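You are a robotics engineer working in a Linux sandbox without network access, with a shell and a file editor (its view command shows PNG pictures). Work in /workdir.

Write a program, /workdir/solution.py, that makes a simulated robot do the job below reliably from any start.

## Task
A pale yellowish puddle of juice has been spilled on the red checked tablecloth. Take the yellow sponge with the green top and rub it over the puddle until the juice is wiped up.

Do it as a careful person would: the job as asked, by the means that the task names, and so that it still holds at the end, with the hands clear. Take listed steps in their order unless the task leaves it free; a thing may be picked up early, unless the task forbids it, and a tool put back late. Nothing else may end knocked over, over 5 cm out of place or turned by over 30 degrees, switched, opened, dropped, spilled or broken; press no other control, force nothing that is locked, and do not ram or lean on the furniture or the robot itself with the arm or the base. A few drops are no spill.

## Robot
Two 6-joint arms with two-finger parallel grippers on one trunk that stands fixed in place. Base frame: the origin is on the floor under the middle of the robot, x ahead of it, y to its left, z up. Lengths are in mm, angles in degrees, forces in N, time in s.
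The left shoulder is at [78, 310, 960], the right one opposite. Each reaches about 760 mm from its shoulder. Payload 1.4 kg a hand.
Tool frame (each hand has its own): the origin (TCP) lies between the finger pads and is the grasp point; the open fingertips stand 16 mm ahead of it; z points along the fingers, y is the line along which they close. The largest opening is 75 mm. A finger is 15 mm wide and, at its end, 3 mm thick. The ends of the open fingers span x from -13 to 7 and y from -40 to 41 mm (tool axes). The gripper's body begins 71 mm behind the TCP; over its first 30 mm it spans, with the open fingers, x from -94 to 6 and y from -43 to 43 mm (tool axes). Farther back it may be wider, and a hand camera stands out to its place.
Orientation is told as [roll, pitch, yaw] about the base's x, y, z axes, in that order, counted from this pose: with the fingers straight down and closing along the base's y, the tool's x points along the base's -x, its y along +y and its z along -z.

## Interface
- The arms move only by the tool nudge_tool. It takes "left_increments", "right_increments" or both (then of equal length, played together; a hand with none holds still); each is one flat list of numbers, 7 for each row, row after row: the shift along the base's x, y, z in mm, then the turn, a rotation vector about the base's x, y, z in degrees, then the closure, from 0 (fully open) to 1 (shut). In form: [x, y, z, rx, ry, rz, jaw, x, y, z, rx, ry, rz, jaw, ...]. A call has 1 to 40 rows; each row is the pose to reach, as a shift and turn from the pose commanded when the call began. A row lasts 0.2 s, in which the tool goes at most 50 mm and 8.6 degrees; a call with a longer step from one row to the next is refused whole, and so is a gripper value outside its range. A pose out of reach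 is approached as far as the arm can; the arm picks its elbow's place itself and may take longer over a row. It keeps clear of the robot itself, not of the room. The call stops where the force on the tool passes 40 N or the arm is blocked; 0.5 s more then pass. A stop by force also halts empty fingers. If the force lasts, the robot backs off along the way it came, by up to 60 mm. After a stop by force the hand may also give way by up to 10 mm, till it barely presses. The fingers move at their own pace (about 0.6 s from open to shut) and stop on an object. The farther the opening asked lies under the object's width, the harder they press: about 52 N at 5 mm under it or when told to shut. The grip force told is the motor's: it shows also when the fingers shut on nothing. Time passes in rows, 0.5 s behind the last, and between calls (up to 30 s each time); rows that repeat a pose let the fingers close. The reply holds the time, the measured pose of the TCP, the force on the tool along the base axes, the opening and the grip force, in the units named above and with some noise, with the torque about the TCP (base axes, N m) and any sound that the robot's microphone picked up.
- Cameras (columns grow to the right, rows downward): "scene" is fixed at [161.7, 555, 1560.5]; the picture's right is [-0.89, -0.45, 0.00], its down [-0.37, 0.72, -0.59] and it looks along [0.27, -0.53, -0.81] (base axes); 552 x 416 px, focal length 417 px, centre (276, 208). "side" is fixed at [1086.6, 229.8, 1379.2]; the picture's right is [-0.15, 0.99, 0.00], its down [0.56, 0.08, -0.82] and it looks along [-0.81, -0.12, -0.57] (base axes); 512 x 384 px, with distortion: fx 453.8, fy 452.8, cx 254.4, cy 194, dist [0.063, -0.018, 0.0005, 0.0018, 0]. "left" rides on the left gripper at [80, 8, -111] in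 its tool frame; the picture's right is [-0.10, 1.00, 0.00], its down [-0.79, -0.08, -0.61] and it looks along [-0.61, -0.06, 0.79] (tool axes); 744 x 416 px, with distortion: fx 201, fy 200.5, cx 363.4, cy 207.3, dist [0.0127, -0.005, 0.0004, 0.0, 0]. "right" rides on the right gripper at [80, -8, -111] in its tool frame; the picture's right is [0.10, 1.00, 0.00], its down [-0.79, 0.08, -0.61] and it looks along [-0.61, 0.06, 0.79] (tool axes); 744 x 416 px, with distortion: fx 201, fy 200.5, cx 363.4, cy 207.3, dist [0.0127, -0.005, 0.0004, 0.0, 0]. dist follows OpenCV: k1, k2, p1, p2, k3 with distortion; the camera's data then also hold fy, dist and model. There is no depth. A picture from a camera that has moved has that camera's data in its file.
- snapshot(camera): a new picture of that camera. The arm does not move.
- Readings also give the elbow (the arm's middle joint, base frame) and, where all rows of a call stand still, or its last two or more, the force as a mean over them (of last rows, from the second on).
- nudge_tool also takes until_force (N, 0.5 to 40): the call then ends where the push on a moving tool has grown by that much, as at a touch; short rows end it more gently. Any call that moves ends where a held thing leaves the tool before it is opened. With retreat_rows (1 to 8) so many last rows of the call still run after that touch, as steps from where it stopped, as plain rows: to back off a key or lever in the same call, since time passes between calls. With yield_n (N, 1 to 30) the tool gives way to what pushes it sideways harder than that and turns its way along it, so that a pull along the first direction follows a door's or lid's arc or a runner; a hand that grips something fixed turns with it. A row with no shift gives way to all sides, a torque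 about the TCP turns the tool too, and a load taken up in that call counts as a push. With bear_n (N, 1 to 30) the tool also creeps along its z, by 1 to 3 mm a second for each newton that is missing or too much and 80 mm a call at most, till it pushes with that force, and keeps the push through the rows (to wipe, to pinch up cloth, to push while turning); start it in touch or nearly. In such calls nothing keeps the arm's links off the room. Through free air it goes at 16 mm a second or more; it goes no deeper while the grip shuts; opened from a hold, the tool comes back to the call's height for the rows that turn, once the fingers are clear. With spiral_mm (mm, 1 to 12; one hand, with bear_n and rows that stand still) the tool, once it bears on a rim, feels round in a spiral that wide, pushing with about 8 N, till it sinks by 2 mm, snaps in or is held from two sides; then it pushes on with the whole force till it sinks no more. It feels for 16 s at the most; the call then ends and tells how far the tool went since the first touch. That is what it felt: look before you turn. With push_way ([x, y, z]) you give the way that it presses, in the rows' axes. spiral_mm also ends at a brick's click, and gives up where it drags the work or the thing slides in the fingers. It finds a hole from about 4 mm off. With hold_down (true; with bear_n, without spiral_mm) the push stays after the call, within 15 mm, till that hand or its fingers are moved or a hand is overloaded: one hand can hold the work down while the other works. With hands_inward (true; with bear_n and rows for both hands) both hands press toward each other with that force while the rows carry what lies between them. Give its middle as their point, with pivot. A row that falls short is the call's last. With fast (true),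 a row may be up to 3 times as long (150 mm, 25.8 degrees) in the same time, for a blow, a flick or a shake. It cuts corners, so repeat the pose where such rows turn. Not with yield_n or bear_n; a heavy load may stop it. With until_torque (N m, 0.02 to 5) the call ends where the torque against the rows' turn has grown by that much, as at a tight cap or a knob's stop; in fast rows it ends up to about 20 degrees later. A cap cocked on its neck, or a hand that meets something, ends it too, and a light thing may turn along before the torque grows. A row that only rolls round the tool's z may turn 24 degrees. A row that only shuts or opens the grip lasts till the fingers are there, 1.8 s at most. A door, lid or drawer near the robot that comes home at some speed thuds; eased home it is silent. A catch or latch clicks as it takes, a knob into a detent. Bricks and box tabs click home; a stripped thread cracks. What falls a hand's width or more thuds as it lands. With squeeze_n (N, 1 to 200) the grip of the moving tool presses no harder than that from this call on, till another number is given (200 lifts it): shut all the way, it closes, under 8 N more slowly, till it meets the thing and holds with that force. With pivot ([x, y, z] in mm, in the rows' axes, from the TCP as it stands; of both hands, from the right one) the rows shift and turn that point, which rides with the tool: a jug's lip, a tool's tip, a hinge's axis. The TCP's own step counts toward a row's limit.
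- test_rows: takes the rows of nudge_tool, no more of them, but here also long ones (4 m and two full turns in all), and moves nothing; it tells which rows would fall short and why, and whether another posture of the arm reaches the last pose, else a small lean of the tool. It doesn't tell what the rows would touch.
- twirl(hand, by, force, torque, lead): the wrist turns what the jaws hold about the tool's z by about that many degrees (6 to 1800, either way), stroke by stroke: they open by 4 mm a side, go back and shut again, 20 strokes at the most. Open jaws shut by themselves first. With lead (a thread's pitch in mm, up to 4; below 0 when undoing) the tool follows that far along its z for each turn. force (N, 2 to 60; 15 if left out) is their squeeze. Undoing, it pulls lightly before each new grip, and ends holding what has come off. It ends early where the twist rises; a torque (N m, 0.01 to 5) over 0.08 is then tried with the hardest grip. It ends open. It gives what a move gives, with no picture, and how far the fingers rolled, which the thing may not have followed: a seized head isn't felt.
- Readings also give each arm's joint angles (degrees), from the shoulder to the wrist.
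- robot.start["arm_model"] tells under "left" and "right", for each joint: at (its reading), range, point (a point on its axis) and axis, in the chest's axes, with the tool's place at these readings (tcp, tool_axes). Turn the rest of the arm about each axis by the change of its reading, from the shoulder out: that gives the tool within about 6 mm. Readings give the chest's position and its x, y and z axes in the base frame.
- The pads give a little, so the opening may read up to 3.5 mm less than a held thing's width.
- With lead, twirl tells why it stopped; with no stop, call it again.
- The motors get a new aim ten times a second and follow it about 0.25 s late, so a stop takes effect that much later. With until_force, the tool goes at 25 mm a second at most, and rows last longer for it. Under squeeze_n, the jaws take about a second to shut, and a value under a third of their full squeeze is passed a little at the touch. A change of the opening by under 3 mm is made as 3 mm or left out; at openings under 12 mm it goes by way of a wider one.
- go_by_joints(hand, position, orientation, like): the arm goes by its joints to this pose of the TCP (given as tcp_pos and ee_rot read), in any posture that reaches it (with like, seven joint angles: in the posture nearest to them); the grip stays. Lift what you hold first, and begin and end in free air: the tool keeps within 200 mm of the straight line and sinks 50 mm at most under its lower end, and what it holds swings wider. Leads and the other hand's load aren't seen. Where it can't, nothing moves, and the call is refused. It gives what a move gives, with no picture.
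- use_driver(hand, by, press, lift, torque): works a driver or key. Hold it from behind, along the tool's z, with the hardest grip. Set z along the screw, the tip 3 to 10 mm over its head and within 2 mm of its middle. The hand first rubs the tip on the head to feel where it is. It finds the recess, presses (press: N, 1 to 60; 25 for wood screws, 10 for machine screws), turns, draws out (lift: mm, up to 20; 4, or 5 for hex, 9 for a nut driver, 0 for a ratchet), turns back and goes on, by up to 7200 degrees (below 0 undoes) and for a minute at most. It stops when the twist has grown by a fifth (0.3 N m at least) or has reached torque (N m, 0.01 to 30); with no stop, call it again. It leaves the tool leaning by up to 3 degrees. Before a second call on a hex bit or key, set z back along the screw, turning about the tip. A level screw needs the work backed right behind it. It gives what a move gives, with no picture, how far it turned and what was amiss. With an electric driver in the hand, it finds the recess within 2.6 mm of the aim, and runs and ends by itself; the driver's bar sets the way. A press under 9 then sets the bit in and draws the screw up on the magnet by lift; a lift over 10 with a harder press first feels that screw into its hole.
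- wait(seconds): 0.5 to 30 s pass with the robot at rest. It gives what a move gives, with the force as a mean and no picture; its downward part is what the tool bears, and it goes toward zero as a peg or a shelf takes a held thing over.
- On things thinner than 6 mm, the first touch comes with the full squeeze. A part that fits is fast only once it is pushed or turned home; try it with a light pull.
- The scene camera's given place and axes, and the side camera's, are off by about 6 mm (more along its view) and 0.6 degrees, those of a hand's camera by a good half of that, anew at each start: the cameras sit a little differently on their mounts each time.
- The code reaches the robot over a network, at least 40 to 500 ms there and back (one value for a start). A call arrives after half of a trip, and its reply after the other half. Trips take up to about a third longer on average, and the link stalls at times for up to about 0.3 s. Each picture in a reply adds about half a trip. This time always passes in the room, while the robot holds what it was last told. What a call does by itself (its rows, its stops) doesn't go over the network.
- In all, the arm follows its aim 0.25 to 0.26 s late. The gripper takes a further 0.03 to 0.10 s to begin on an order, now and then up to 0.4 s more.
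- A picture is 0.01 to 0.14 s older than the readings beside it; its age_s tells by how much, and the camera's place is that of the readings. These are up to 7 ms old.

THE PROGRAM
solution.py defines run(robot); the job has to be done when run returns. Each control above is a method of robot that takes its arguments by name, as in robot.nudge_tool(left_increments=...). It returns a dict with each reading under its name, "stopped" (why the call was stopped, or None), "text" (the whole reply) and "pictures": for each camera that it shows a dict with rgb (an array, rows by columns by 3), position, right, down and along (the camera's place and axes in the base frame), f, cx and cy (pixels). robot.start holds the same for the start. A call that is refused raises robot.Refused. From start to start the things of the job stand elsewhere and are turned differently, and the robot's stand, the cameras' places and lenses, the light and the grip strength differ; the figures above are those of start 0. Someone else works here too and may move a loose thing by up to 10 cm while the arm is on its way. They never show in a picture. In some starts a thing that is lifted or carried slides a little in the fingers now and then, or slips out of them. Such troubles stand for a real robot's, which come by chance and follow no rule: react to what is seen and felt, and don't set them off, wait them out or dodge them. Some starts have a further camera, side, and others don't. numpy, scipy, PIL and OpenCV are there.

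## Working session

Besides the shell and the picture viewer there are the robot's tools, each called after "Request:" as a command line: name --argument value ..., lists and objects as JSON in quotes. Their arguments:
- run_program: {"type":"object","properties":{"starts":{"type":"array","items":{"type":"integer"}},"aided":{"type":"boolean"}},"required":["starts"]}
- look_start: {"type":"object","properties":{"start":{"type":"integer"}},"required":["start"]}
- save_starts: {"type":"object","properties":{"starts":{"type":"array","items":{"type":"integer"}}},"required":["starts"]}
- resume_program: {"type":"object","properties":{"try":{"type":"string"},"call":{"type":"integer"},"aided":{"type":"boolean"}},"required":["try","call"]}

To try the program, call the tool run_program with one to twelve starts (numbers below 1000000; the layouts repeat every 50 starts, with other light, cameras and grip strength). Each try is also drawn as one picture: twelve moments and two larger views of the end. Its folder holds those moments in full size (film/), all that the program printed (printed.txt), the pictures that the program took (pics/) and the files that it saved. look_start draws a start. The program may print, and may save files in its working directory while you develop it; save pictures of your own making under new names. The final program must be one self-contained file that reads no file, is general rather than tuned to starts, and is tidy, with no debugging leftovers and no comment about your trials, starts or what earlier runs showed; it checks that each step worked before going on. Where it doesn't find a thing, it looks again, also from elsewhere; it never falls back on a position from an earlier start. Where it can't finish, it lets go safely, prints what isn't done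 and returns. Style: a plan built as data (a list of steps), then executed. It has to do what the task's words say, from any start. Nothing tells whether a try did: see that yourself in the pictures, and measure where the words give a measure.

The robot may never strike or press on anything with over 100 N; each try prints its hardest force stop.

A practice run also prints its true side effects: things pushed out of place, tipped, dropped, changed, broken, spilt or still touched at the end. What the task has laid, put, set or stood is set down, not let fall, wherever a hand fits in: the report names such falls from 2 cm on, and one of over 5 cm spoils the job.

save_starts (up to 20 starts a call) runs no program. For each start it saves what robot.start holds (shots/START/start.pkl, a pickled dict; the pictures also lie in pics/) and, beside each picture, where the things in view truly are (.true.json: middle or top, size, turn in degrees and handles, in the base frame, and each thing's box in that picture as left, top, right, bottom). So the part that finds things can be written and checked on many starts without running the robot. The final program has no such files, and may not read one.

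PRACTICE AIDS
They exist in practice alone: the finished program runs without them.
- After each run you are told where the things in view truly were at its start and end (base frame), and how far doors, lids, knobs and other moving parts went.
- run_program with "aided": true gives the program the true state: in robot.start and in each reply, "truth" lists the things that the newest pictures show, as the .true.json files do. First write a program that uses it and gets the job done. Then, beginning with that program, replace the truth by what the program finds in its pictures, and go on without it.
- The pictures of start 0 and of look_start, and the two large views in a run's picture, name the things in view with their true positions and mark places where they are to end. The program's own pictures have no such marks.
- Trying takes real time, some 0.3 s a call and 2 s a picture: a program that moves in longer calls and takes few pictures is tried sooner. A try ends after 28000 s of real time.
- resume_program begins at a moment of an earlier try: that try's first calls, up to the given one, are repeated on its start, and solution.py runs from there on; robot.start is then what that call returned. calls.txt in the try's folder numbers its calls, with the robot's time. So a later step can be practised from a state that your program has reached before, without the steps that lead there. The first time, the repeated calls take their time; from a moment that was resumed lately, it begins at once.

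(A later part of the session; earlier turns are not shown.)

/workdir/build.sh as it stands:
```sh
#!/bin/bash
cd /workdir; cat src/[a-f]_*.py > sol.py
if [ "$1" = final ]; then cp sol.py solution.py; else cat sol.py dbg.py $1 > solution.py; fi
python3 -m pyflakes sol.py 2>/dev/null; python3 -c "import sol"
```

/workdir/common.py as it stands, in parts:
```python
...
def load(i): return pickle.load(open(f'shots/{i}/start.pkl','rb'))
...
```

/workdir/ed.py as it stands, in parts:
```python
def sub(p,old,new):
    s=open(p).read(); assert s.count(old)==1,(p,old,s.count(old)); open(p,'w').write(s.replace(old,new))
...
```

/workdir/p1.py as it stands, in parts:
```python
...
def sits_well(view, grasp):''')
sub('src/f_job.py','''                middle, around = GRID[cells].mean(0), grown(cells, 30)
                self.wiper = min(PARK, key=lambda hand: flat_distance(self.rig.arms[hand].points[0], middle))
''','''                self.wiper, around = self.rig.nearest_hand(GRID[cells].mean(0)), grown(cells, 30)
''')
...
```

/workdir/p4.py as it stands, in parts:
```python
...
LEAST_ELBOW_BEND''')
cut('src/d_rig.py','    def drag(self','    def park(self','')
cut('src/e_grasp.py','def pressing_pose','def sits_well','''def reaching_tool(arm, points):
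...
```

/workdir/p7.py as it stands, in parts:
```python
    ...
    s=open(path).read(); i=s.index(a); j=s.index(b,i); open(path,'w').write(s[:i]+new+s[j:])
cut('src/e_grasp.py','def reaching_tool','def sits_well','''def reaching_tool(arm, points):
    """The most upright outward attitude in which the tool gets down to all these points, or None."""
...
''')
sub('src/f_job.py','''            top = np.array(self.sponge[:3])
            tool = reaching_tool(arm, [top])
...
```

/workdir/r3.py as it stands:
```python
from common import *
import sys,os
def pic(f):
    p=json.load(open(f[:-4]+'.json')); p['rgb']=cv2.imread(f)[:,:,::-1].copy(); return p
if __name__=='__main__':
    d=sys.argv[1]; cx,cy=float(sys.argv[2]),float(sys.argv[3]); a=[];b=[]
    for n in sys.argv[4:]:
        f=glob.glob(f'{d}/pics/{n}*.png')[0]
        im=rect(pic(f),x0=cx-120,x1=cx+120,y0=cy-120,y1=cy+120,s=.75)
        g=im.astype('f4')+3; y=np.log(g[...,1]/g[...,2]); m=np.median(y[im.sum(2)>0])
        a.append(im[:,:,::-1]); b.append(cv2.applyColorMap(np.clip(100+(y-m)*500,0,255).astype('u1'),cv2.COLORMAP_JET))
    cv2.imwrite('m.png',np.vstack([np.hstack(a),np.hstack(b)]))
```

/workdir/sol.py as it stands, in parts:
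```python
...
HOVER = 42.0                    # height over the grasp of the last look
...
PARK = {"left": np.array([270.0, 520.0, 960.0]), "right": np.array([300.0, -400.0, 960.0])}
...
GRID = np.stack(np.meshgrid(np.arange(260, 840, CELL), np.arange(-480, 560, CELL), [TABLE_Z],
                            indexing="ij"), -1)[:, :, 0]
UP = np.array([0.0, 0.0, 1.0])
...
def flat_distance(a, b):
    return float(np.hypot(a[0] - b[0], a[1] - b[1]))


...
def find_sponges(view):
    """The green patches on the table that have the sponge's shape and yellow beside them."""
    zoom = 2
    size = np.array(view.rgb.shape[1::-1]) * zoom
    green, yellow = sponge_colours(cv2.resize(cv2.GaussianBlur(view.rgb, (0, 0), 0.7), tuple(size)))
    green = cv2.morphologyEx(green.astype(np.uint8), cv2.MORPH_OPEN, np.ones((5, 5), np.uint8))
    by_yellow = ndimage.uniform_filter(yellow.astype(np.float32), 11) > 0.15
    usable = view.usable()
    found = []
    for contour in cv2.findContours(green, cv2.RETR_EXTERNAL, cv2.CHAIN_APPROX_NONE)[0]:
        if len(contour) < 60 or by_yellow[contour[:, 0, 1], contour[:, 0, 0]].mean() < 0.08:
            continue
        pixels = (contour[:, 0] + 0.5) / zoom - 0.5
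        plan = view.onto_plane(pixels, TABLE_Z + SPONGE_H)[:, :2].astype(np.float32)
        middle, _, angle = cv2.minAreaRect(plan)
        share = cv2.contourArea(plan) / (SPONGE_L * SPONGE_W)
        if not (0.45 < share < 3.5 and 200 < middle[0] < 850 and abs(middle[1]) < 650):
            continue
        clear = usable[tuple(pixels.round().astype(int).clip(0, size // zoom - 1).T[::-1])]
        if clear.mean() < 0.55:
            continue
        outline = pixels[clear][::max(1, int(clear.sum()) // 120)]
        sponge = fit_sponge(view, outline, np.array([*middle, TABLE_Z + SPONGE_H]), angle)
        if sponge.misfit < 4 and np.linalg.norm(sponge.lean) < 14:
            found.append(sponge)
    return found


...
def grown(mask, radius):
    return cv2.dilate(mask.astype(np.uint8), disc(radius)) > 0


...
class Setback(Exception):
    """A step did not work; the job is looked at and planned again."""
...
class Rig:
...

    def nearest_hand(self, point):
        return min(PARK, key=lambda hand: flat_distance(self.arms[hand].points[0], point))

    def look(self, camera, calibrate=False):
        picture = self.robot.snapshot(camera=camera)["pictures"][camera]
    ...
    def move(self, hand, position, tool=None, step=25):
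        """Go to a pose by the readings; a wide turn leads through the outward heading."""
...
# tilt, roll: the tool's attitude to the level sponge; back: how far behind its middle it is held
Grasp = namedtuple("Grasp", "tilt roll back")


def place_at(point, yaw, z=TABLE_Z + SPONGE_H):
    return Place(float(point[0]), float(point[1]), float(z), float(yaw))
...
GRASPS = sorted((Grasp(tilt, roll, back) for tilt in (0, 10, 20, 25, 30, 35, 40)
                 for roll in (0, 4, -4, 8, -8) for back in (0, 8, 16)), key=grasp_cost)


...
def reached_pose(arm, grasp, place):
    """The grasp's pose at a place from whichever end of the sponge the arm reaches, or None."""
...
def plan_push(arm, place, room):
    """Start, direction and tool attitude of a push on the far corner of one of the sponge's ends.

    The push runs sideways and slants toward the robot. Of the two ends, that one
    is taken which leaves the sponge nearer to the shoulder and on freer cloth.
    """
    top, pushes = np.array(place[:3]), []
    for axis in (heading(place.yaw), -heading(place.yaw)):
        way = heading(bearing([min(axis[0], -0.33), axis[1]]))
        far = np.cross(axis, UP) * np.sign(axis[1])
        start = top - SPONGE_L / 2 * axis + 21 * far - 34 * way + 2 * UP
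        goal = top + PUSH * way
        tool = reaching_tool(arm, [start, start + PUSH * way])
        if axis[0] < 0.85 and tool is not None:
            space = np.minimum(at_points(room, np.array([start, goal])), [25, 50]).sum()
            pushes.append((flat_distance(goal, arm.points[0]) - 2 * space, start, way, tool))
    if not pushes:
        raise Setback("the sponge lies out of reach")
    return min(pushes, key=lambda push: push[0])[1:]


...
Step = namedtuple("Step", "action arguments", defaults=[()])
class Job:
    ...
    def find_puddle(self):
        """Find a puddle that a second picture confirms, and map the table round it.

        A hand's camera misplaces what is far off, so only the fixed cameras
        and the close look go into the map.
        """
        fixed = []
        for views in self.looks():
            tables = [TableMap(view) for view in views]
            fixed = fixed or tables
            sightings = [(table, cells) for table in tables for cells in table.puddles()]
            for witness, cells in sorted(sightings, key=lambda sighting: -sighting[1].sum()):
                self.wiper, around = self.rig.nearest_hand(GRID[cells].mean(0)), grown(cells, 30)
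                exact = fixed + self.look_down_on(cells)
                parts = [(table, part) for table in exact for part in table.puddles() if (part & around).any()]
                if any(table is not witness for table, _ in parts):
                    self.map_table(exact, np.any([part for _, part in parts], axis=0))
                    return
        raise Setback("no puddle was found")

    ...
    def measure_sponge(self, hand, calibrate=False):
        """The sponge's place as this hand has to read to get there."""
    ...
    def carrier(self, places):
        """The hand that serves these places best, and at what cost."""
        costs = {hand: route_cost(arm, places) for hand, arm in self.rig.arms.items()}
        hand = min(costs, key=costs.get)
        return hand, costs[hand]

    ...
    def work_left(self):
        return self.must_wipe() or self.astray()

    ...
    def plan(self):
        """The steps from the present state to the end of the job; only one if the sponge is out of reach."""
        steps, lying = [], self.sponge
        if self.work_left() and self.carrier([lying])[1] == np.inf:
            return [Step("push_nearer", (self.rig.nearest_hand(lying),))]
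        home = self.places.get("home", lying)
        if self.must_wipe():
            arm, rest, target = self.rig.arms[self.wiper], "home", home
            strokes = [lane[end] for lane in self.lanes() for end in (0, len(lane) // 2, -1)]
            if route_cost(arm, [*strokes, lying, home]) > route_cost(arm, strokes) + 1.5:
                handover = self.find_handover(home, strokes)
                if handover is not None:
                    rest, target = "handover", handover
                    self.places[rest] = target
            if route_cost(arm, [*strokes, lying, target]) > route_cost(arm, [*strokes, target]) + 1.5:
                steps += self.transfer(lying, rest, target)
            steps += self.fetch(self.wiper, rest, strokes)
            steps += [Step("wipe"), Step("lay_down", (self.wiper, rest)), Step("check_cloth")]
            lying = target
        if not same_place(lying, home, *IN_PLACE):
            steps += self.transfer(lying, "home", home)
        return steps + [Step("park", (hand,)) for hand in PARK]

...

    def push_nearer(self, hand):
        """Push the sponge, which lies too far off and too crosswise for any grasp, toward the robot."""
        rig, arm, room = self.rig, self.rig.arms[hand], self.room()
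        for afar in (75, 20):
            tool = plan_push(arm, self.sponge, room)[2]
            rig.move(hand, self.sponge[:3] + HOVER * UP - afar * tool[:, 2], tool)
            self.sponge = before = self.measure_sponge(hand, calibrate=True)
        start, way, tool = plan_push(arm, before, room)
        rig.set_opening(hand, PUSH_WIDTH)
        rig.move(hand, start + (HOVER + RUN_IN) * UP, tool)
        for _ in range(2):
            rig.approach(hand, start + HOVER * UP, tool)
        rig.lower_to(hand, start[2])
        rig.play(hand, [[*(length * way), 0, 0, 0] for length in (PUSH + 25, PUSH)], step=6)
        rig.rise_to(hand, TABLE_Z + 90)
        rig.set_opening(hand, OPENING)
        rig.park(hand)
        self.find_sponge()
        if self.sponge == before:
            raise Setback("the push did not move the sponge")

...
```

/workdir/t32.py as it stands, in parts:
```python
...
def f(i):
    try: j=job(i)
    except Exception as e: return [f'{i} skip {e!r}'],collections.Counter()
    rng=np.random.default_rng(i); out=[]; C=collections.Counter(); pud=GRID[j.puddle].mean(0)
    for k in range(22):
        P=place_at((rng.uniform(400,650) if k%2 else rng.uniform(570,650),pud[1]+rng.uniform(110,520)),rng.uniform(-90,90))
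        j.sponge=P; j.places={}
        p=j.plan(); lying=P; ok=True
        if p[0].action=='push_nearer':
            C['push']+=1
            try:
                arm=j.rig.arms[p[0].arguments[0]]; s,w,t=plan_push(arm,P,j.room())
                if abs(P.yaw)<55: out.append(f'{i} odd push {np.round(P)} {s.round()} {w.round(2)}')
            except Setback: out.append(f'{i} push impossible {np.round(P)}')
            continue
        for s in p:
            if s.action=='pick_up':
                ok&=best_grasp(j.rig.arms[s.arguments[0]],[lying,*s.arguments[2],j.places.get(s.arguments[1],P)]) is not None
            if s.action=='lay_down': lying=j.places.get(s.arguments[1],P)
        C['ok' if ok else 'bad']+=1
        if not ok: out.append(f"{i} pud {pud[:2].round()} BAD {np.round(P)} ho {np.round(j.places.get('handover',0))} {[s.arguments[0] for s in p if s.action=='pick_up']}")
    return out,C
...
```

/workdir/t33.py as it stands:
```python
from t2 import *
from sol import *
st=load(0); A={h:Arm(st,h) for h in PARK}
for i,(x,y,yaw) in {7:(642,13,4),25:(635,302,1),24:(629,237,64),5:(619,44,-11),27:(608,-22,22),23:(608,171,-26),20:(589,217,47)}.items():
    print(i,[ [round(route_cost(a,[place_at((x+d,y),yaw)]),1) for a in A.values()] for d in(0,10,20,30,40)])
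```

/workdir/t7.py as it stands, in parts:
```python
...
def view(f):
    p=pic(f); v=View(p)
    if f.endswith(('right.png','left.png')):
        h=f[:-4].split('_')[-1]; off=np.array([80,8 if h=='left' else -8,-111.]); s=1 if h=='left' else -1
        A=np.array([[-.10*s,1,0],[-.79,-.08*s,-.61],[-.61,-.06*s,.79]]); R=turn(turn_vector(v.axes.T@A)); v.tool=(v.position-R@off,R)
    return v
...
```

```bash
cd /workdir && cat > p8.py <<'EOF'
from ed import sub
sub('src/e_grasp.py','''                 for roll in (0, 4, -4, 8, -8) for back in (0, 8, 16)), key=grasp_cost)
''','''                 for roll in (0, 4, -4, 8, -8, 12, -12) for back in (0, 8, 16, 26) if back < 20 or tilt == 40),
                key=grasp_cost)
STRAINED = 5.5                  # rather than use a grasp that costs more, the sponge is pushed nearer
''')
sub('src/e_grasp.py','''    if not pushes:
        raise Setback("the sponge lies out of reach")
    return min(pushes, key=lambda push: push[0])[1:]
''','''    return min(pushes, key=lambda push: push.cost, default=None)
''')
sub('src/e_grasp.py','pushes.append((flat_distance(goal, arm.points[0]) - 2 * space, start, way, tool))','pushes.append(Push(start, way, tool, flat_distance(goal, arm.points[0]) - 2 * space))')
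sub('src/e_grasp.py','''    """Start, direction and tool attitude of a push on the far corner of one of the sponge's ends.
''','''    """A push on the far corner of one of the sponge's ends, or None if the arm reaches neither.
''')
sub('src/e_grasp.py','''Grasp = namedtuple("Grasp", "tilt roll back")
''','''Grasp = namedtuple("Grasp", "tilt roll back")
# start, tool: the hand's pose beside the sponge; way: the direction in which it pushes
Push = namedtuple("Push", "start way tool cost")
''')
sub('src/f_job.py','''        if self.work_left() and self.carrier([lying])[1] == np.inf:
            return [Step("push_nearer", (self.rig.nearest_hand(lying),))]
''','''        if self.work_left() and self.carrier([lying])[1] > STRAINED:
            for hand, arm in self.rig.arms.items():
                if push := plan_push(arm, lying, self.room()):
                    return [Step("push_nearer", (hand, push))]
''')
sub('src/f_job.py','''    def push_nearer(self, hand):
        """Push the sponge, which lies too far off and too crosswise for any grasp, toward the robot."""
        rig, arm, room = self.rig, self.rig.arms[hand], self.room()
        for afar in (75, 20):
            tool = plan_push(arm, self.sponge, room)[2]
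            rig.move(hand, self.sponge[:3] + HOVER * UP - afar * tool[:, 2], tool)
            self.sponge = before = self.measure_sponge(hand, calibrate=True)
        start, way, tool = plan_push(arm, before, room)
''','''    def push_nearer(self, hand, push):
        """Push the sponge, which lies too far off and too crosswise for a good grasp, toward the robot."""
        rig = self.rig
        for afar in (75, 20):
            rig.move(hand, self.sponge[:3] + HOVER * UP - afar * push.tool[:, 2], push.tool)
            self.sponge = before = self.measure_sponge(hand, calibrate=True)
        push = plan_push(rig.arms[hand], before, self.room())
        if push is None:
            raise Setback(f"the {hand} hand does not get beside the sponge")
        start, way, tool, _ = push
''')
sub('src/f_job.py','only one if the sponge is out of reach','a push nearer is a plan by itself')
sub('src/f_job.py','''                self.wiper, around = self.rig.nearest_hand(GRID[cells].mean(0)), grown(cells, 30)
''','''                middle, around = GRID[cells].mean(0), grown(cells, 30)
                self.wiper = min(PARK, key=lambda hand: flat_distance(self.rig.arms[hand].points[0], middle))
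''')
sub('src/d_rig.py','''    def nearest_hand(self, point):
        return min(PARK, key=lambda hand: flat_distance(self.arms[hand].points[0], point))

''','')
s=open('t32.py').read()
a=s.index("            try:\n                arm=j.rig"); b=s.index("            continue")
s=s[:a]+"            if abs(P.yaw)<55 or p[0].arguments[0]=='right': out.append(f'{i} odd push {np.round(P)} {p[0].arguments[0]} {p[0].arguments[1].start.round()} {p[0].arguments[1].way.round(2)}')\n"+s[b:]
open('t32.py','w').write(s)
EOF
python3 p8.py; ./build.sh; awk 'length>112' sol.py; python3 t33.py; time python3 t32.py
cat > e10.py <<'EOF'

_best=best_grasp
def best_grasp(arm,places,preferred=()):
    g=_best(arm,places,preferred)
    if g and arm.points[0,1]>0 and abs(g.roll)>=4 and g.roll*12!=0:
        f=Grasp(g.tilt,int(np.sign(g.roll))*12,26 if g.tilt==40 else g.back)
        if all(reached_pose(arm,f,p) for p in places): return f
    return g
STRAINED=99
EOF
./build.sh e10.py
```

```text
7 [[5.3, 7.6], [7.6, 12.8], [16.0, inf], [inf, inf], [inf, inf]]
25 [[0.3, inf], [0.7, inf], [0.7, inf], [1.2, inf], [1.2, inf]]
24 [[3.3, inf], [4.5, inf], [7.0, inf], [10.8, inf], [inf, inf]]
5 [[1.2, 16.0], [1.9, inf], [1.9, inf], [1.9, inf], [2.7, inf]]
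27 [[8.5, 1.2], [16.0, 1.2], [inf, 1.9], [inf, 1.9], [inf, 2.7]]
23 [[0.3, inf], [0.3, inf], [0.7, inf], [0.7, inf], [1.2, inf]]
20 [[0.1, inf], [0.3, inf], [0.7, inf], [1.2, inf], [1.3, inf]]
9 odd push [633. -12. 792.  78.] right [654. -94. 794.] [-0.32  0.95  0.  ]
9 odd push [634.  46. 792.  40.] left [628. -30. 794.] [-0.46  0.89  0.  ]
12 skip AttributeError("'R' object has no attribute 'nudge_tool'")
24 odd push [640.  94. 792.  44.] left [635.  16. 794.] [-0.43  0.9   0.  ]
24 pud [577. -51.] BAD [645.  72. 792.  55.] ho 0 ['right']
Counter({'ok': 176, 'push': 21, 'bad': 1})
real	2m32.300s
user	4m36.456s
sys	0m0.891s
```

Request:
run_program --starts '[7,57,24,33,83]'

```text
start 7: the program ran to its end; ended at 204 s after 126 calls; force stops 0; side effects: none; picture: runs/038_start7/film.png
truly, at the start (base frame, mm): sponge middle [642.0, 13.0, 776.0]
truly, at the end (base frame, mm): sponge middle [637.0, 13.0, 776.0]
Done: the juice is wiped up and the sponge is laid down

start 57: the program ran to its end; ended at 233 s after 127 calls; force stops 0; side effects: none; picture: runs/038_start57/film.png
truly, at the start (base frame, mm): sponge middle [642.0, 13.0, 776.0]
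truly, at the end (base frame, mm): sponge middle [638.0, 12.0, 776.0]
Done: the juice is wiped up and the sponge is laid down

start 24: the program ran to its end; ended at 206 s after 131 calls; force stops 0; side effects: none; picture: runs/038_start24/film.png
truly, at the start (base frame, mm): sponge middle [629.0, 237.0, 776.0]
truly, at the end (base frame, mm): sponge middle [623.0, 236.0, 776.0]
Done: the juice is wiped up and the sponge is laid down

start 33: the program ran to its end; ended at 245 s after 125 calls; force stops 0; side effects: none; picture: runs/038_start33/film.png
truly, at the start (base frame, mm): sponge middle [604.0, 181.0, 776.0]; chilli middle [708.0, -85.0, 763.0], turned -89.0 degrees; candle middle [690.0, 415.0, 782.0], turned -90.0 degrees; chilli middle [709.0, -51.0, 764.0], turned -90.0 degrees; turmeric root middle [709.0, -184.0, 768.0], turned -90.0 degrees; turmeric root middle [698.0, -231.0, 768.0], turned -90.0 degrees
truly, at the end (base frame, mm): sponge middle [606.0, 181.0, 776.0]; white lid middle [705.0, -335.0, 875.0], turned -90.0 degrees; empty jar middle [705.0, -335.0, 819.0], turned -90.0 degrees
Done: the juice is wiped up and the sponge is laid down

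start 83: the program ran to its end; ended at 253 s after 155 calls; force stops 0; side effects: none; picture: runs/038_start83/film.png
truly, at the start (base frame, mm): sponge middle [604.0, 181.0, 776.0]; ginger slice middle [699.0, 269.0, 768.0], turned -20.0 degrees; turmeric slice middle [702.0, 170.0, 768.0], turned 120.0 degrees; turmeric slice middle [697.0, 136.0, 767.0], turned 50.0 degrees; ginger slice middle [704.0, 297.0, 773.0], turned -170.0 degrees; ginger slice middle [702.0, 298.0, 768.0], turned -90.0 degrees
truly, at the end (base frame, mm): sponge middle [592.0, 267.0, 776.0]; empty jar middle [705.0, -335.0, 819.0], turned -90.0 degrees
Setback: the sponge lies out of the left hand's reach
Done: the juice is wiped up and the sponge is laid down
```

```bash
cd /workdir && for d in runs/038_*; do echo $d; grep -E "plan|EXC" $d/trace.txt | uniq | cut -c1-80; grep check_hold $d/trace.txt | grep -o "check_hold [a-z]*\|Grasp.*" | paste - - | uniq; done
```

```text
runs/038_start24
[13.0] plan -> park(right) pick_up(left,handover,()) lay_down(left,handover) par
check_hold left	Grasp(tilt=30, roll=-12, back=0) 
check_hold right	Grasp(tilt=40, roll=0, back=0) 
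check_hold left	Grasp(tilt=30, roll=-12, back=0) 
runs/038_start33
[14.8] plan -> park(right) pick_up(left,handover,()) lay_down(left,handover) par
check_hold left	Grasp(tilt=10, roll=12, back=0) 
check_hold right	Grasp(tilt=35, roll=0, back=0) 
check_hold left	Grasp(tilt=10, roll=12, back=0) 
runs/038_start57
[15.9] plan -> park(left) pick_up(right,handover,()) lay_down(right,handover) pa
check_hold right	Grasp(tilt=40, roll=8, back=26) 
check_hold right	Grasp(tilt=35, roll=0, back=0) 
check_hold right	Grasp(tilt=40, roll=8, back=26) 
runs/038_start7
[14.2] plan -> park(left) pick_up(right,handover,()) lay_down(right,handover) pa
check_hold right	Grasp(tilt=40, roll=12, back=16) 
check_hold right	Grasp(tilt=35, roll=4, back=0) 
check_hold right	Grasp(tilt=40, roll=12, back=16) 
runs/038_start83
[14.0] plan -> park(right) pick_up(left,handover,()) lay_down(left,handover) par
[25.0] pick_up left handover () -> EXC  
[30.0] plan -> push_nearer(left,Push(start=array([635.93777803,  91.04817287, 80
[62.9] plan -> park(right) pick_up(left,handover,()) lay_down(left,handover) par
check_hold left	Grasp(tilt=25, roll=0, back=0) 
check_hold right	Grasp(tilt=35, roll=0, back=0) 
check_hold left	Grasp(tilt=20, roll=0, back=0) 
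```

```bash
cd /workdir && cat > t34.py <<'EOF'
from t7 import *
import json, multiprocessing as mp
TR={33:(604,181)}
for i in range(30):
    T=[t for f in glob.glob(f'shots/{i}/pics/*.true.json') for t in (lambda j: j if isinstance(j,list) else j.get('things',j))(json.load(open(f)))]
    c=[t for t in T if t['name']=='sponge']
    if c: TR[i]=c[0]['centre'][:2]
D={}
for d in sorted(glob.glob('runs/*_start*')):
    n=int(d.split('start')[1])
    if n%50 in TR: D.setdefault(n,d)
def f(nd):
    n,d=nd; out=[]
    for c in('scene','side'):
        fs=sorted(glob.glob(d+f'/pics/*_{c}.png'),key=lambda f:int(f.split('/')[-1].split('_')[0]))
        for x in fs[:2]:
            s=find_sponges(view(x))
            if s: out.append((n,c,*(s[0].top[:2]-TR[n%50]))); break
    return out
if __name__=='__main__':
    R=[x for o in mp.Pool(2).map(f,list(D.items())) for x in o]
    for c in('scene','side'):
        e=np.array([x[2:] for x in R if x[1]==c]); print(c,len(e),'std',e.std(0).round(1),'max',e.max(0).round(),'min',e.min(0).round())
EOF
python3 t34.py
```

```text
scene 69 std [7.5 6.1] max [17. 14.] min [-25. -14.]
side 69 std [5.  5.6] max [13. 15.] min [-14. -12.]
```

```bash
cd /workdir && ./build.sh final && cp solution.py final_candidate_3.py && awk 'length>112' solution.py; wc -l solution.py
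```

```text
1091 solution.py
```

Request:
run_program --starts '[483,507,524,535,501,512,521,532]'

```text
start 483: the program ran to its end; ended at 290 s after 145 calls; force stops 0; side effects: none; picture: runs/039_start483/film.png
truly, at the start (base frame, mm): sponge middle [604.0, 181.0, 776.0]; ginger slice middle [699.0, 269.0, 768.0], turned -20.0 degrees
truly, at the end (base frame, mm): sponge middle [592.0, 268.0, 776.0]; white lid middle [705.0, -335.0, 875.0], turned -90.0 degrees; empty jar middle [705.0, -335.0, 819.0], turned -90.0 degrees
Done: the juice is wiped up and the sponge is laid down

start 507: the program ran to its end; ended at 199 s after 131 calls; force stops 0; side effects: none; picture: runs/039_start507/film.png
truly, at the start (base frame, mm): sponge middle [642.0, 13.0, 776.0]
truly, at the end (base frame, mm): sponge middle [634.0, 15.0, 776.0]
Done: the juice is wiped up and the sponge is laid down

start 524: the program ran to its end; ended at 214 s after 126 calls; force stops 0; side effects: none; picture: runs/039_start524/film.png
truly, at the start (base frame, mm): sponge middle [629.0, 237.0, 776.0]
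truly, at the end (base frame, mm): sponge middle [627.0, 235.0, 776.0]
Done: the juice is wiped up and the sponge is laid down

start 535: the program ran to its end; ended at 201 s after 129 calls; force stops 0; side effects: none; picture: runs/039_start535/film.png
truly, at the start (base frame, mm): sponge middle [533.0, 176.0, 776.0]; chilli middle [658.0, -85.0, 763.0], turned -89.0 degrees; chilli middle [659.0, -51.0, 764.0], turned -90.0 degrees; turmeric root middle [660.0, -184.0, 768.0], turned -90.0 degrees; chilli middle [659.0, -23.0, 763.0], turned -95.0 degrees; turmeric root middle [648.0, -231.0, 768.0], turned -90.0 degrees; chilli middle [658.0, 16.0, 763.0], turned -93.0 degrees; white lid middle [655.0, -335.0, 875.0], turned -90.0 degrees; chilli middle [659.0, 47.0, 764.0], turned -90.0 degrees; empty jar middle [655.0, -335.0, 819.0], turned -90.0 degrees; turmeric slice middle [647.0, 136.0, 767.0], turned 50.0 degrees
truly, at the end (base frame, mm): sponge middle [526.0, 180.0, 776.0]; white lid middle [655.0, -335.0, 875.0], turned -90.0 degrees; empty jar middle [655.0, -335.0, 819.0], turned -90.0 degrees; turmeric root middle [648.0, -231.0, 768.0], turned -90.0 degrees; measuring jug middle [705.0, -450.0, 818.0], turned -30.0 degrees; candle middle [640.0, 415.0, 782.0], turned -90.0 degrees
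Done: the juice is wiped up and the sponge is laid down

start 501: the program ran to its end; ended at 221 s after 126 calls; force stops 0; side effects: none; picture: runs/039_start501/film.png
truly, at the start (base frame, mm): sponge middle [409.0, 221.0, 776.0]; ginger slice middle [649.0, 219.0, 768.0], turned -20.0 degrees; turmeric slice middle [652.0, 120.0, 768.0], turned 120.0 degrees; ginger slice middle [654.0, 247.0, 773.0], turned -170.0 degrees; turmeric slice middle [647.0, 86.0, 767.0], turned 50.0 degrees; ginger slice middle [652.0, 248.0, 768.0], turned -90.0 degrees; white saucer middle [665.0, 230.0, 769.0], turned -90.0 degrees; turmeric slice middle [669.0, 103.0, 773.0], turned -170.0 degrees; blue saucer middle [665.0, 95.0, 769.0], turned -90.0 degrees; turmeric slice middle [668.0, 100.0, 768.0], turned -90.0 degrees; ginger slice middle [677.0, 209.0, 767.0], turned 50.0 degrees; ginger slice middle [683.0, 240.0, 768.0], turned 120.0 degrees; turmeric slice middle [676.0, 78.0, 769.0], turned -20.0 degrees; candle middle [640.0, 365.0, 782.0], turned -90.0 degrees; chilli middle [659.0, -3.0, 764.0], turned -90.0 degrees; chilli middle [658.0, -34.0, 763.0], turned -93.0 degrees
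truly, at the end (base frame, mm): sponge middle [401.0, 225.0, 776.0]; white lid middle [655.0, -385.0, 875.0], turned -90.0 degrees; empty jar middle [655.0, -385.0, 819.0], turned -90.0 degrees; turmeric root middle [648.0, -281.0, 768.0], turned -90.0 degrees; candle middle [640.0, 365.0, 782.0], turned -90.0 degrees; measuring jug middle [705.0, -500.0, 818.0], turned -30.0 degrees; turmeric root middle [659.0, -234.0, 768.0], turned -90.0 degrees; lemon wedge middle [671.0, 581.0, 770.0], turned -85.0 degrees
Done: the juice is wiped up and the sponge is laid down

start 512: the program ran to its end; ended at 202 s after 126 calls; force stops 0; side effects: none; picture: runs/039_start512/film.png
truly, at the start (base frame, mm): sponge middle [547.0, 277.0, 776.0]
truly, at the end (base frame, mm): sponge middle [542.0, 277.0, 776.0]; white lid middle [705.0, -335.0, 875.0], turned -90.0 degrees; empty jar middle [705.0, -335.0, 819.0], turned -90.0 degrees
Done: the juice is wiped up and the sponge is laid down

start 521: the program ran to its end; ended at 202 s after 125 calls; force stops 0; side effects: none; picture: runs/039_start521/film.png
truly, at the start (base frame, mm): sponge middle [461.0, 384.0, 776.0]
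truly, at the end (base frame, mm): sponge middle [455.0, 383.0, 776.0]; empty jar middle [705.0, -335.0, 819.0], turned -90.0 degrees
Done: the juice is wiped up and the sponge is laid down

start 532: the program ran to its end; ended at 431 s after 230 calls; force stops 0; side effects: sponge tipped; picture: runs/039_start532/film.png
truly, at the start (base frame, mm): sponge middle [486.0, 86.0, 776.0]
truly, at the end (base frame, mm): sponge middle [505.0, -2.0, 776.0]; white lid middle [705.0, -335.0, 875.0], turned -90.0 degrees; empty jar middle [705.0, -335.0, 819.0], turned -90.0 degrees
Setback: the right arm stopped in row 21 (right hand): the held thing left the tool; the commanded pose is now the measured one
Setback: the sponge was not found
Setback: the sponge was not found
Setback: the sponge was not found
Setback: the sponge was not found
Setback: the sponge was not found
Setback: the sponge was not found
Setback: the sponge was not found
Setback: the sponge was not found
Setback: the sponge was not found
Setback: the sponge was not found
Setback: the sponge was not found
Setback: the sponge was not found
Setback: the sponge was not found
Not done: the juice is not all wiped up
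```

```bash
cd /workdir && python3 t12.py 039
```

```text
(no output)
```

View /workdir/m.png

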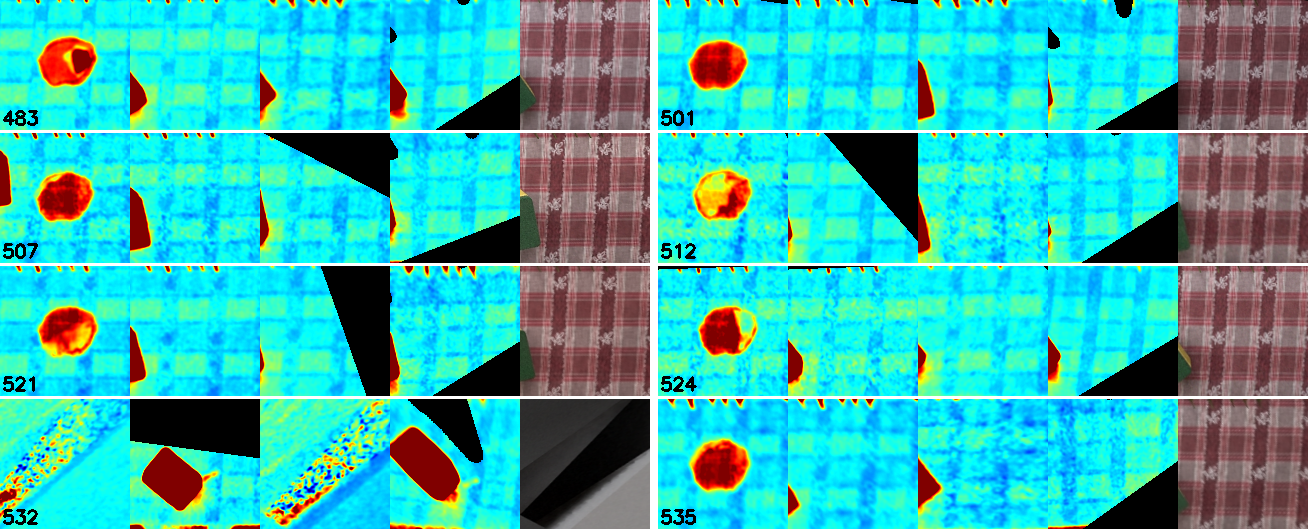

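View /workdir/runs/039_start532/film.png

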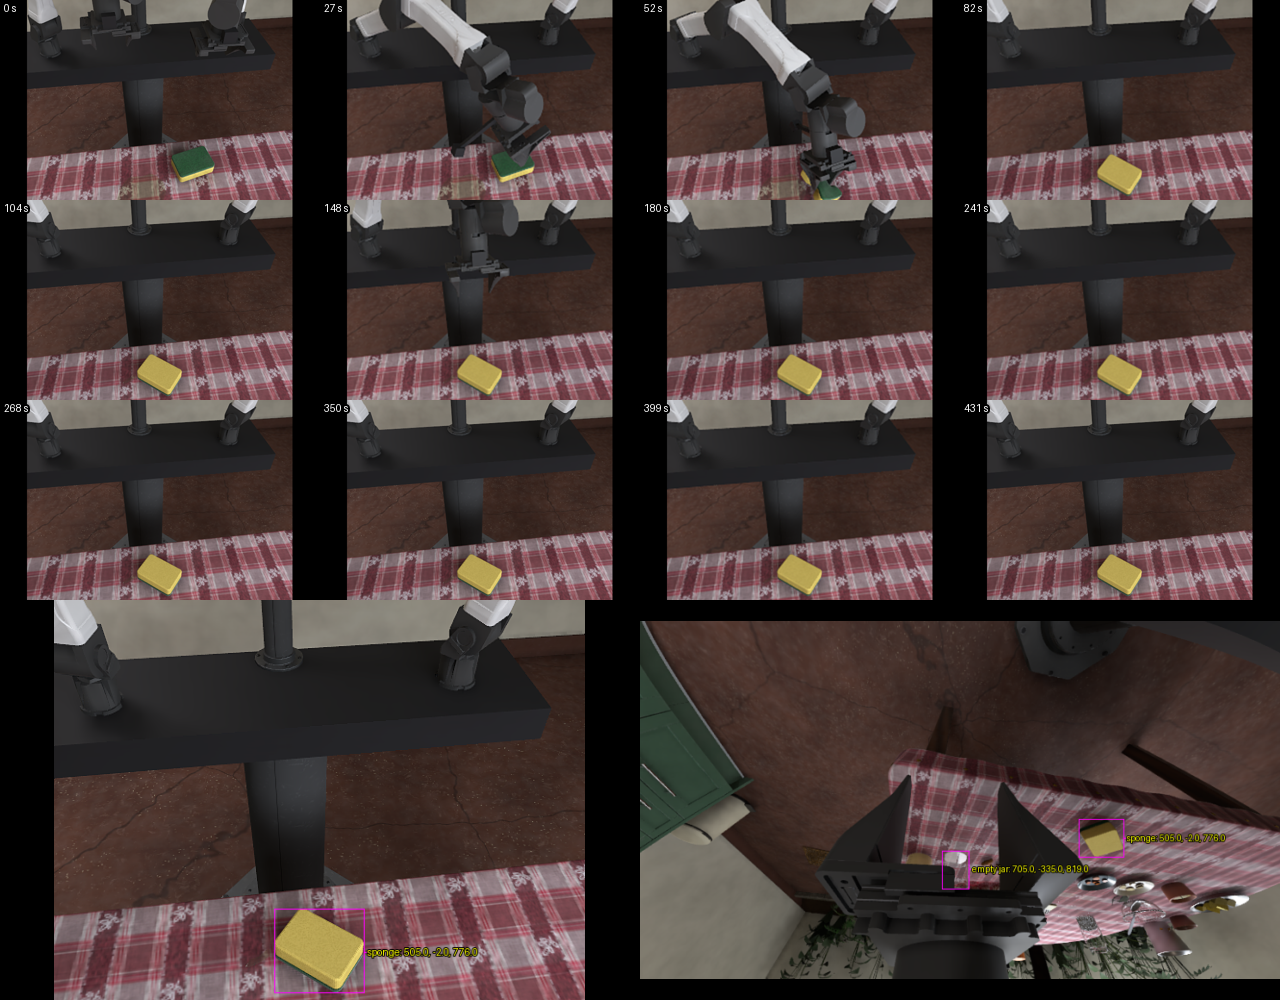

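```bash
cd /workdir && head -70 runs/039_start532/calls.txt | cut -c1-200; cat t23.py; ls runs/039_start532/pics | grep png | sort -n | head -30 | tr '\n' ' '
```

```text
1 3.3 s nudge_tool
2 5.8 s nudge_tool
3 5.9 s snapshot
4 6.1 s snapshot
5 10.4 s nudge_tool
6 10.6 s snapshot
7 14.1 s nudge_tool
8 14.4 s snapshot
9 14.7 s snapshot
10 20.4 s nudge_tool
11 20.5 s snapshot
12 24.7 s nudge_tool
13 24.8 s snapshot
14 27.3 s nudge_tool
15 27.4 s snapshot
16 29.7 s nudge_tool
17 31.2 s nudge_tool
18 32.0 s nudge_tool
19 33.1 s nudge_tool
20 33.2 s snapshot
21 34.6 s nudge_tool
22 35.6 s nudge_tool
23 36.5 s nudge_tool
24 36.7 s snapshot
25 40.4 s nudge_tool
26 40.6 s snapshot
27 42.9 s nudge_tool
28 45.2 s nudge_tool
29 45.3 s snapshot
30 46.2 s nudge_tool
31 47.5 s nudge_tool
32 48.4 s nudge_tool
33 49.4 s nudge_tool
34 50.5 s nudge_tool
35 51.6 s nudge_tool
36 56.1 s nudge_tool
37 56.3 s snapshot
38 57.2 s nudge_tool
39 62.6 s nudge_tool
40 63.6 s nudge_tool
41 64.5 s nudge_tool
42 65.3 s nudge_tool
43 66.2 s nudge_tool
44 67.0 s nudge_tool
45 69.9 s nudge_tool
46 71.4 s nudge_tool
47 72.4 s nudge_tool
48 75.9 s nudge_tool
49 76.0 s snapshot
50 76.3 s snapshot
51 78.9 s nudge_tool
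52 79.0 s snapshot
53 81.7 s nudge_tool
54 85.7 s nudge_tool
55 85.8 s snapshot
56 89.5 s nudge_tool
57 93.7 s nudge_tool
58 93.9 s snapshot
59 97.7 s nudge_tool
60 100.2 s nudge_tool
61 100.4 s snapshot
62 103.5 s nudge_tool
63 103.8 s snapshot
64 104.0 s snapshot
65 106.6 s nudge_tool
66 106.7 s snapshot
67 109.5 s nudge_tool
68 113.4 s nudge_tool
69 113.6 s snapshot
70 117.3 s nudge_tool
import glob,cv2,sys,numpy as np
fs=sorted(glob.glob(sys.argv[1]+'/pics/*'+sys.argv[2]+'.png'))[-10:]
t=[cv2.resize(cv2.imread(f)[50:290,260:490],None,fx=1.15,fy=1.15) for f in fs]
while len(t)%5: t.append(t[0]*0)
cv2.imwrite('m.png',(np.vstack([np.hstack(t[k:k+5]) for k in range(0,len(t),5)])*1.4).clip(0,255).astype('u1'))
000_left.png 000_right.png 000_scene.png 000_side.png 004_scene.png 005_side.png 007_right.png 010_scene.png 011_side.png 014_right.png 016_right.png 019_right.png 025_right.png 029_right.png 032_right.png 035_right.png 045_right.png 061_scene.png 062_side.png 064_left.png 068_left.png 072_right.png 076_right.png 079_scene.png 080_side.png 082_left.png 086_left.png 090_right.png 094_right.png 096_scene.png 
```

```bash
cd /workdir && python3 - <<'EOF'
import cv2,numpy as np,glob
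d='runs/039_start532/pics/'
fs=['019','025','029','032','035','045']
t=[cv2.resize(cv2.imread(d+f+'_right.png')[30:300,230:520],None,fx=1.5,fy=1.5) for f in fs]
cv2.imwrite('m.png',(np.vstack([np.hstack(t[k:k+3]) for k in (0,3)])*1.4).clip(0,255).astype('u1'))
EOF
./build.sh
```

```text
(no output)
```

View /workdir/m.png

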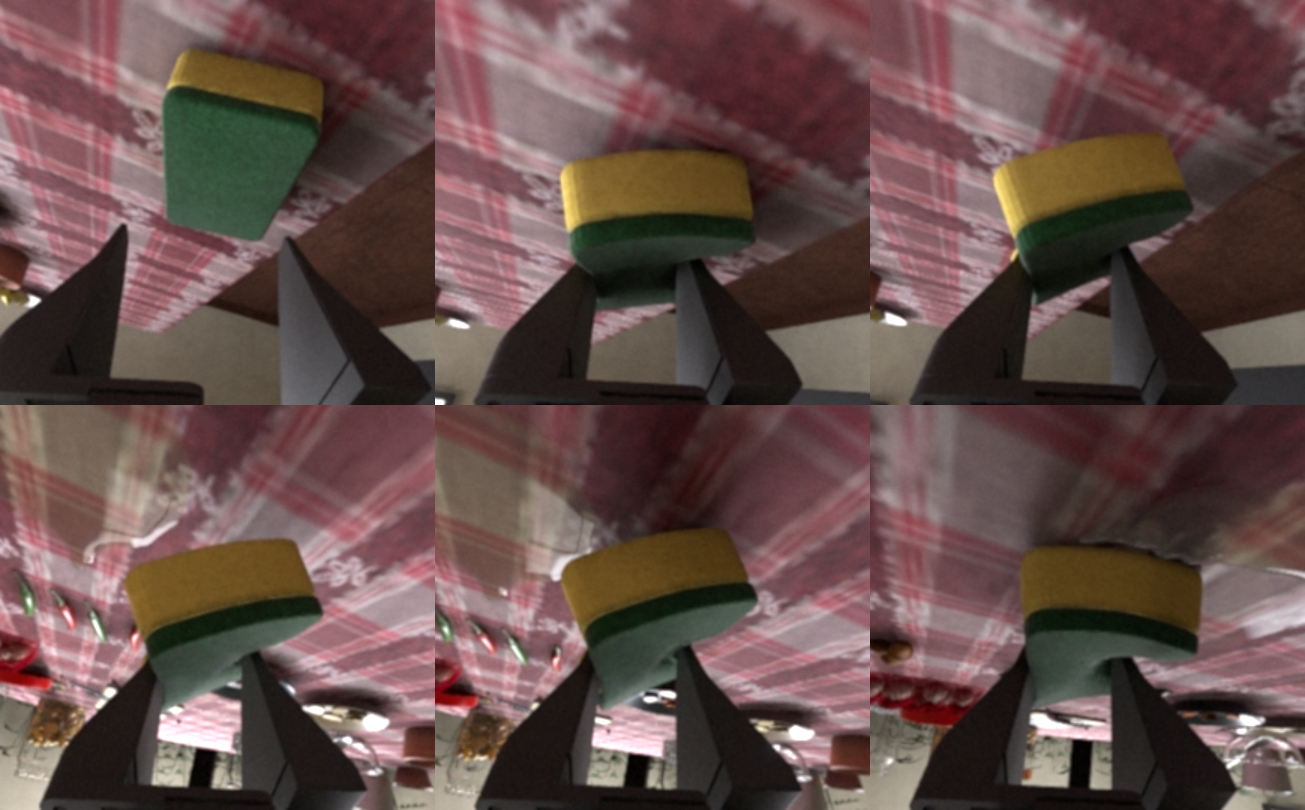

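Request:
run_program --starts '[532]'

```text
start 532: the program ran to its end; ended at 166 s after 104 calls; force stops 0; side effects: none; picture: runs/040_start532/film.png
truly, at the start (base frame, mm): sponge middle [486.0, 86.0, 776.0]
truly, at the end (base frame, mm): sponge middle [485.0, 78.0, 776.0]; white lid middle [705.0, -335.0, 875.0], turned -90.0 degrees; empty jar middle [705.0, -335.0, 819.0], turned -90.0 degrees
Setback: the sponge does not lie at its home place
Done: the juice is wiped up and the sponge is laid down
```

```bash
cd /workdir && head -62 runs/040_start532/trace.txt | tail -50 | cut -c1-210
```

```text
   stroke [483.4, 79.8, 843.8] [-4.8, -30.1, 102.5] [-0.4, -0.1, 1.8] 75.1 0.1
[24.0] approach right [486.6, 74.9, 840.7] .. ->  @[483.4, 79.8, 843.8] [-4.8, -30.1, 102.5] F[-0.4, -0.1, 1.8] g75.1/0.1 
[24.0] measure_sponge right -> P(486,73,792.3,-81)  
   stroke [488.2, 69.6, 834.5] [-4.9, -30.4, 101.6] [-0.1, 0.6, 1.4] 75.1 0.1
[26.6] approach right [486.4, 69.1, 830.4] .. ->  @[488.2, 69.6, 834.5] [-4.9, -30.4, 101.6] F[-0.1, 0.6, 1.4] g75.1/0.1 
[26.6] measure_sponge right -> P(486,73,791.9,-81)  
[31.1] lower_to right 788.0 ->  @[486.9, 71.8, 788.9] [-4.5, -31.0, 101.6] F[-0.2, 0.5, 4.1] g75.1/0.0 
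[32.2] set_opening right 36.0 ->  @[485.7, 71.8, 788.2] [-4.2, -31.3, 101.6] F[-0.4, 0.7, 5.1] g37.4/7.2 
[32.2] check_hold right ->  @[485.7, 71.8, 788.2] [-4.2, -31.3, 101.6] F[-0.4, 0.7, 5.1] g37.4/7.2 0 Grasp(tilt=30, roll=-4, back=0) 
[35.5] check_hold right ->  @[482.1, 66.7, 818.0] [-2.0, -29.8, 100.3] F[-5.0, -2.7, -2.6] g37.1/6.1 0 Grasp(tilt=30, roll=-4, back=0) 
[35.5] pick_up right home [P(511,-147,792.0,14)] ->   
[39.4] move right [538.0, 33.1, 810.0] .. ->  @[543.9, 32.4, 828.4] [-6.3, -30.4, 17.1] F[-8.7, -7.4, -0.4] g37.1/5.9 
[39.4] check_hold right ->  @[543.9, 32.4, 828.4] [-6.3, -30.4, 17.1] F[-8.7, -7.4, -0.4] g37.1/5.9 0 Grasp(tilt=30, roll=-4, back=0) 
   stroke [538.1, 37.5, 813.7] [-4.8, -30.4, 15.9] [3.5, 4.5, 1.4] 37.1 5.7
[41.9] approach right [538.0, 33.1, 808.0] .. ->  @[538.1, 37.5, 813.7] [-4.8, -30.4, 15.9] F[3.5, 4.5, 1.4] g37.1/5.7 
   stroke [537.6, 32.8, 803.6] [-4.1, -30.1, 16.1] [6.2, 3.5, 1.4] 37.1 6.1
[44.1] approach right [538.0, 33.1, 802.0] .. ->  @[537.6, 32.8, 803.6] [-4.1, -30.1, 16.1] F[6.2, 3.5, 1.4] g37.1/6.1 
[44.1] check_hold right ->  @[537.6, 32.8, 803.6] [-4.1, -30.1, 16.1] F[6.2, 3.5, 1.4] g37.1/6.1 0 Grasp(tilt=30, roll=-4, back=0) 
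[45.6] lower_to right 792.0 ->  @[537.4, 32.8, 793.2] [-4.2, -29.9, 16.2] F[-7.5, -5.1, 3.3] g37.1/5.5 
[49.1] touch_down right ->  @[539.6, 33.2, 788.7] [-4.4, -30.1, 16.4] F[-9.0, -6.4, 3.8] g37.1/6.4 
   stroke [579.4, -100.8, 787.5] [0.2, -32.9, 16.3] [7.6, 7.4, 0.6] 37.1 6.9
[53.6] check_hold right ->  @[579.4, -100.8, 787.5] [0.2, -32.9, 16.3] F[7.6, 7.4, 0.6] g37.1/6.9 0 Grasp(tilt=30, roll=-4, back=0) 
   stroke [529.8, 2.4, 789.3] [-8.8, -31.3, 16.4] [-5.0, -9.2, 3.4] 37.1 6.5
[58.5] check_hold right ->  @[529.8, 2.4, 789.3] [-8.8, -31.3, 16.4] F[-5.0, -9.2, 3.4] g37.1/6.5 0 Grasp(tilt=30, roll=-4, back=0) 
   stroke [538.2, -112.5, 786.5] [0.2, -33.0, 16.1] [5.4, 6.9, 1.1] 37.1 7.1
[63.5] check_hold right ->  @[538.2, -112.5, 786.5] [0.2, -33.0, 16.1] F[5.4, 6.9, 1.1] g37.1/7.1 0 Grasp(tilt=30, roll=-4, back=0) 
   stroke [491.5, -12.8, 788.8] [-10.9, -30.9, 16.9] [-5.1, -10.1, 4.7] 37.1 5.4
[68.7] check_hold right ->  @[491.5, -12.8, 788.8] [-10.9, -30.9, 16.9] F[-5.1, -10.1, 4.7] g37.1/5.4 0 Grasp(tilt=30, roll=-4, back=0) 
   stroke [514.1, -119.6, 787.9] [0.5, -32.6, 16.0] [4.9, 8.3, -0.4] 37.1 6.5
[74.3] check_hold right ->  @[514.1, -119.6, 787.9] [0.5, -32.6, 16.0] F[4.9, 8.3, -0.4] g37.1/6.5 0 Grasp(tilt=30, roll=-4, back=0) 
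   stroke [504.5, -9.9, 792.4] [-10.6, -30.6, 17.0] [-7.2, -12.6, 4.5] 36.8 5.6
[79.5] check_hold right ->  @[504.5, -9.9, 792.4] [-10.6, -30.6, 17.0] F[-7.2, -12.6, 4.5] g36.8/5.6 0 Grasp(tilt=30, roll=-4, back=0) 
   stroke [558.7, -111.1, 791.5] [-0.1, -31.9, 16.1] [4.0, 5.3, 1.4] 36.8 5.2
[85.4] check_hold right ->  @[558.7, -111.1, 791.5] [-0.1, -31.9, 16.1] F[4.0, 5.3, 1.4] g36.8/5.2 0 Grasp(tilt=30, roll=-4, back=0) 
   stroke [549.9, 8.2, 796.0] [-8.6, -30.6, 16.5] [-6.6, -9.6, 2.8] 36.8 4.9
[90.3] check_hold right ->  @[549.9, 8.2, 796.0] [-8.6, -30.6, 16.5] F[-6.6, -9.6, 2.8] g36.8/4.9 0 Grasp(tilt=30, roll=-4, back=0) 
[92.6] check_hold right ->  @[536.9, 26.1, 814.5] [-5.5, -28.6, 16.8] F[-4.2, -3.7, -1.7] g36.8/4.1 0 Grasp(tilt=30, roll=-4, back=0) 
[92.6] wipe ->   
[96.5] move right [486.2, 69.4, 810.0] .. ->  @[486.6, 70.7, 817.7] [-4.0, -30.1, 100.5] F[-9.6, -6.3, 0.2] g36.8/5.1 
[96.5] check_hold right ->  @[486.6, 70.7, 817.7] [-4.0, -30.1, 100.5] F[-9.6, -6.3, 0.2] g36.8/5.1 0 Grasp(tilt=30, roll=-4, back=0) 
   stroke [484.6, 75.2, 813.8] [-5.1, -30.2, 102.3] [1.8, 1.6, 3.0] 36.8 4.9
[99.0] approach right [486.2, 69.4, 808.0] .. ->  @[484.6, 75.2, 813.8] [-5.1, -30.2, 102.3] F[1.8, 1.6, 3.0] g36.8/4.9 
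   stroke [487.9, 68.6, 802.8] [-4.8, -29.9, 101.4] [5.5, 4.8, 0.8] 36.8 5.0
[101.4] approach right [486.2, 69.4, 802.0] .. ->  @[487.9, 68.6, 802.8] [-4.8, -29.9, 101.4] F[5.5, 4.8, 0.8] g36.8/5.0 
[101.4] check_hold right ->  @[487.9, 68.6, 802.8] [-4.8, -29.9, 101.4] F[5.5, 4.8, 0.8] g36.8/5.0 0 Grasp(tilt=30, roll=-4, back=0) 
[104.0] lower_to right 792.0 ->  @[490.7, 69.8, 795.9] [-5.7, -30.4, 101.7] F[0.9, 1.2, 3.9] g36.8/5.3 
[108.4] set_opening right 75.0 ->  @[488.8, 68.8, 798.4] [-4.9, -30.3, 101.4] F[-0.2, 1.3, 0.2] g74.8/0.0 
   stroke [494.4, 4.1, 782.3] [-3.5, -29.9, 101.0] [6.8, 3.8, -1.2] 74.8 0.1
[113.2] withdraw right ->  @[493.0, 1.0, 844.5] [-2.4, -29.5, 100.4] F[-2.1, 0.0, -2.3] g74.8/0.0 
[113.2] measure_sponge right -> P(498,57,791.1,77)  
```

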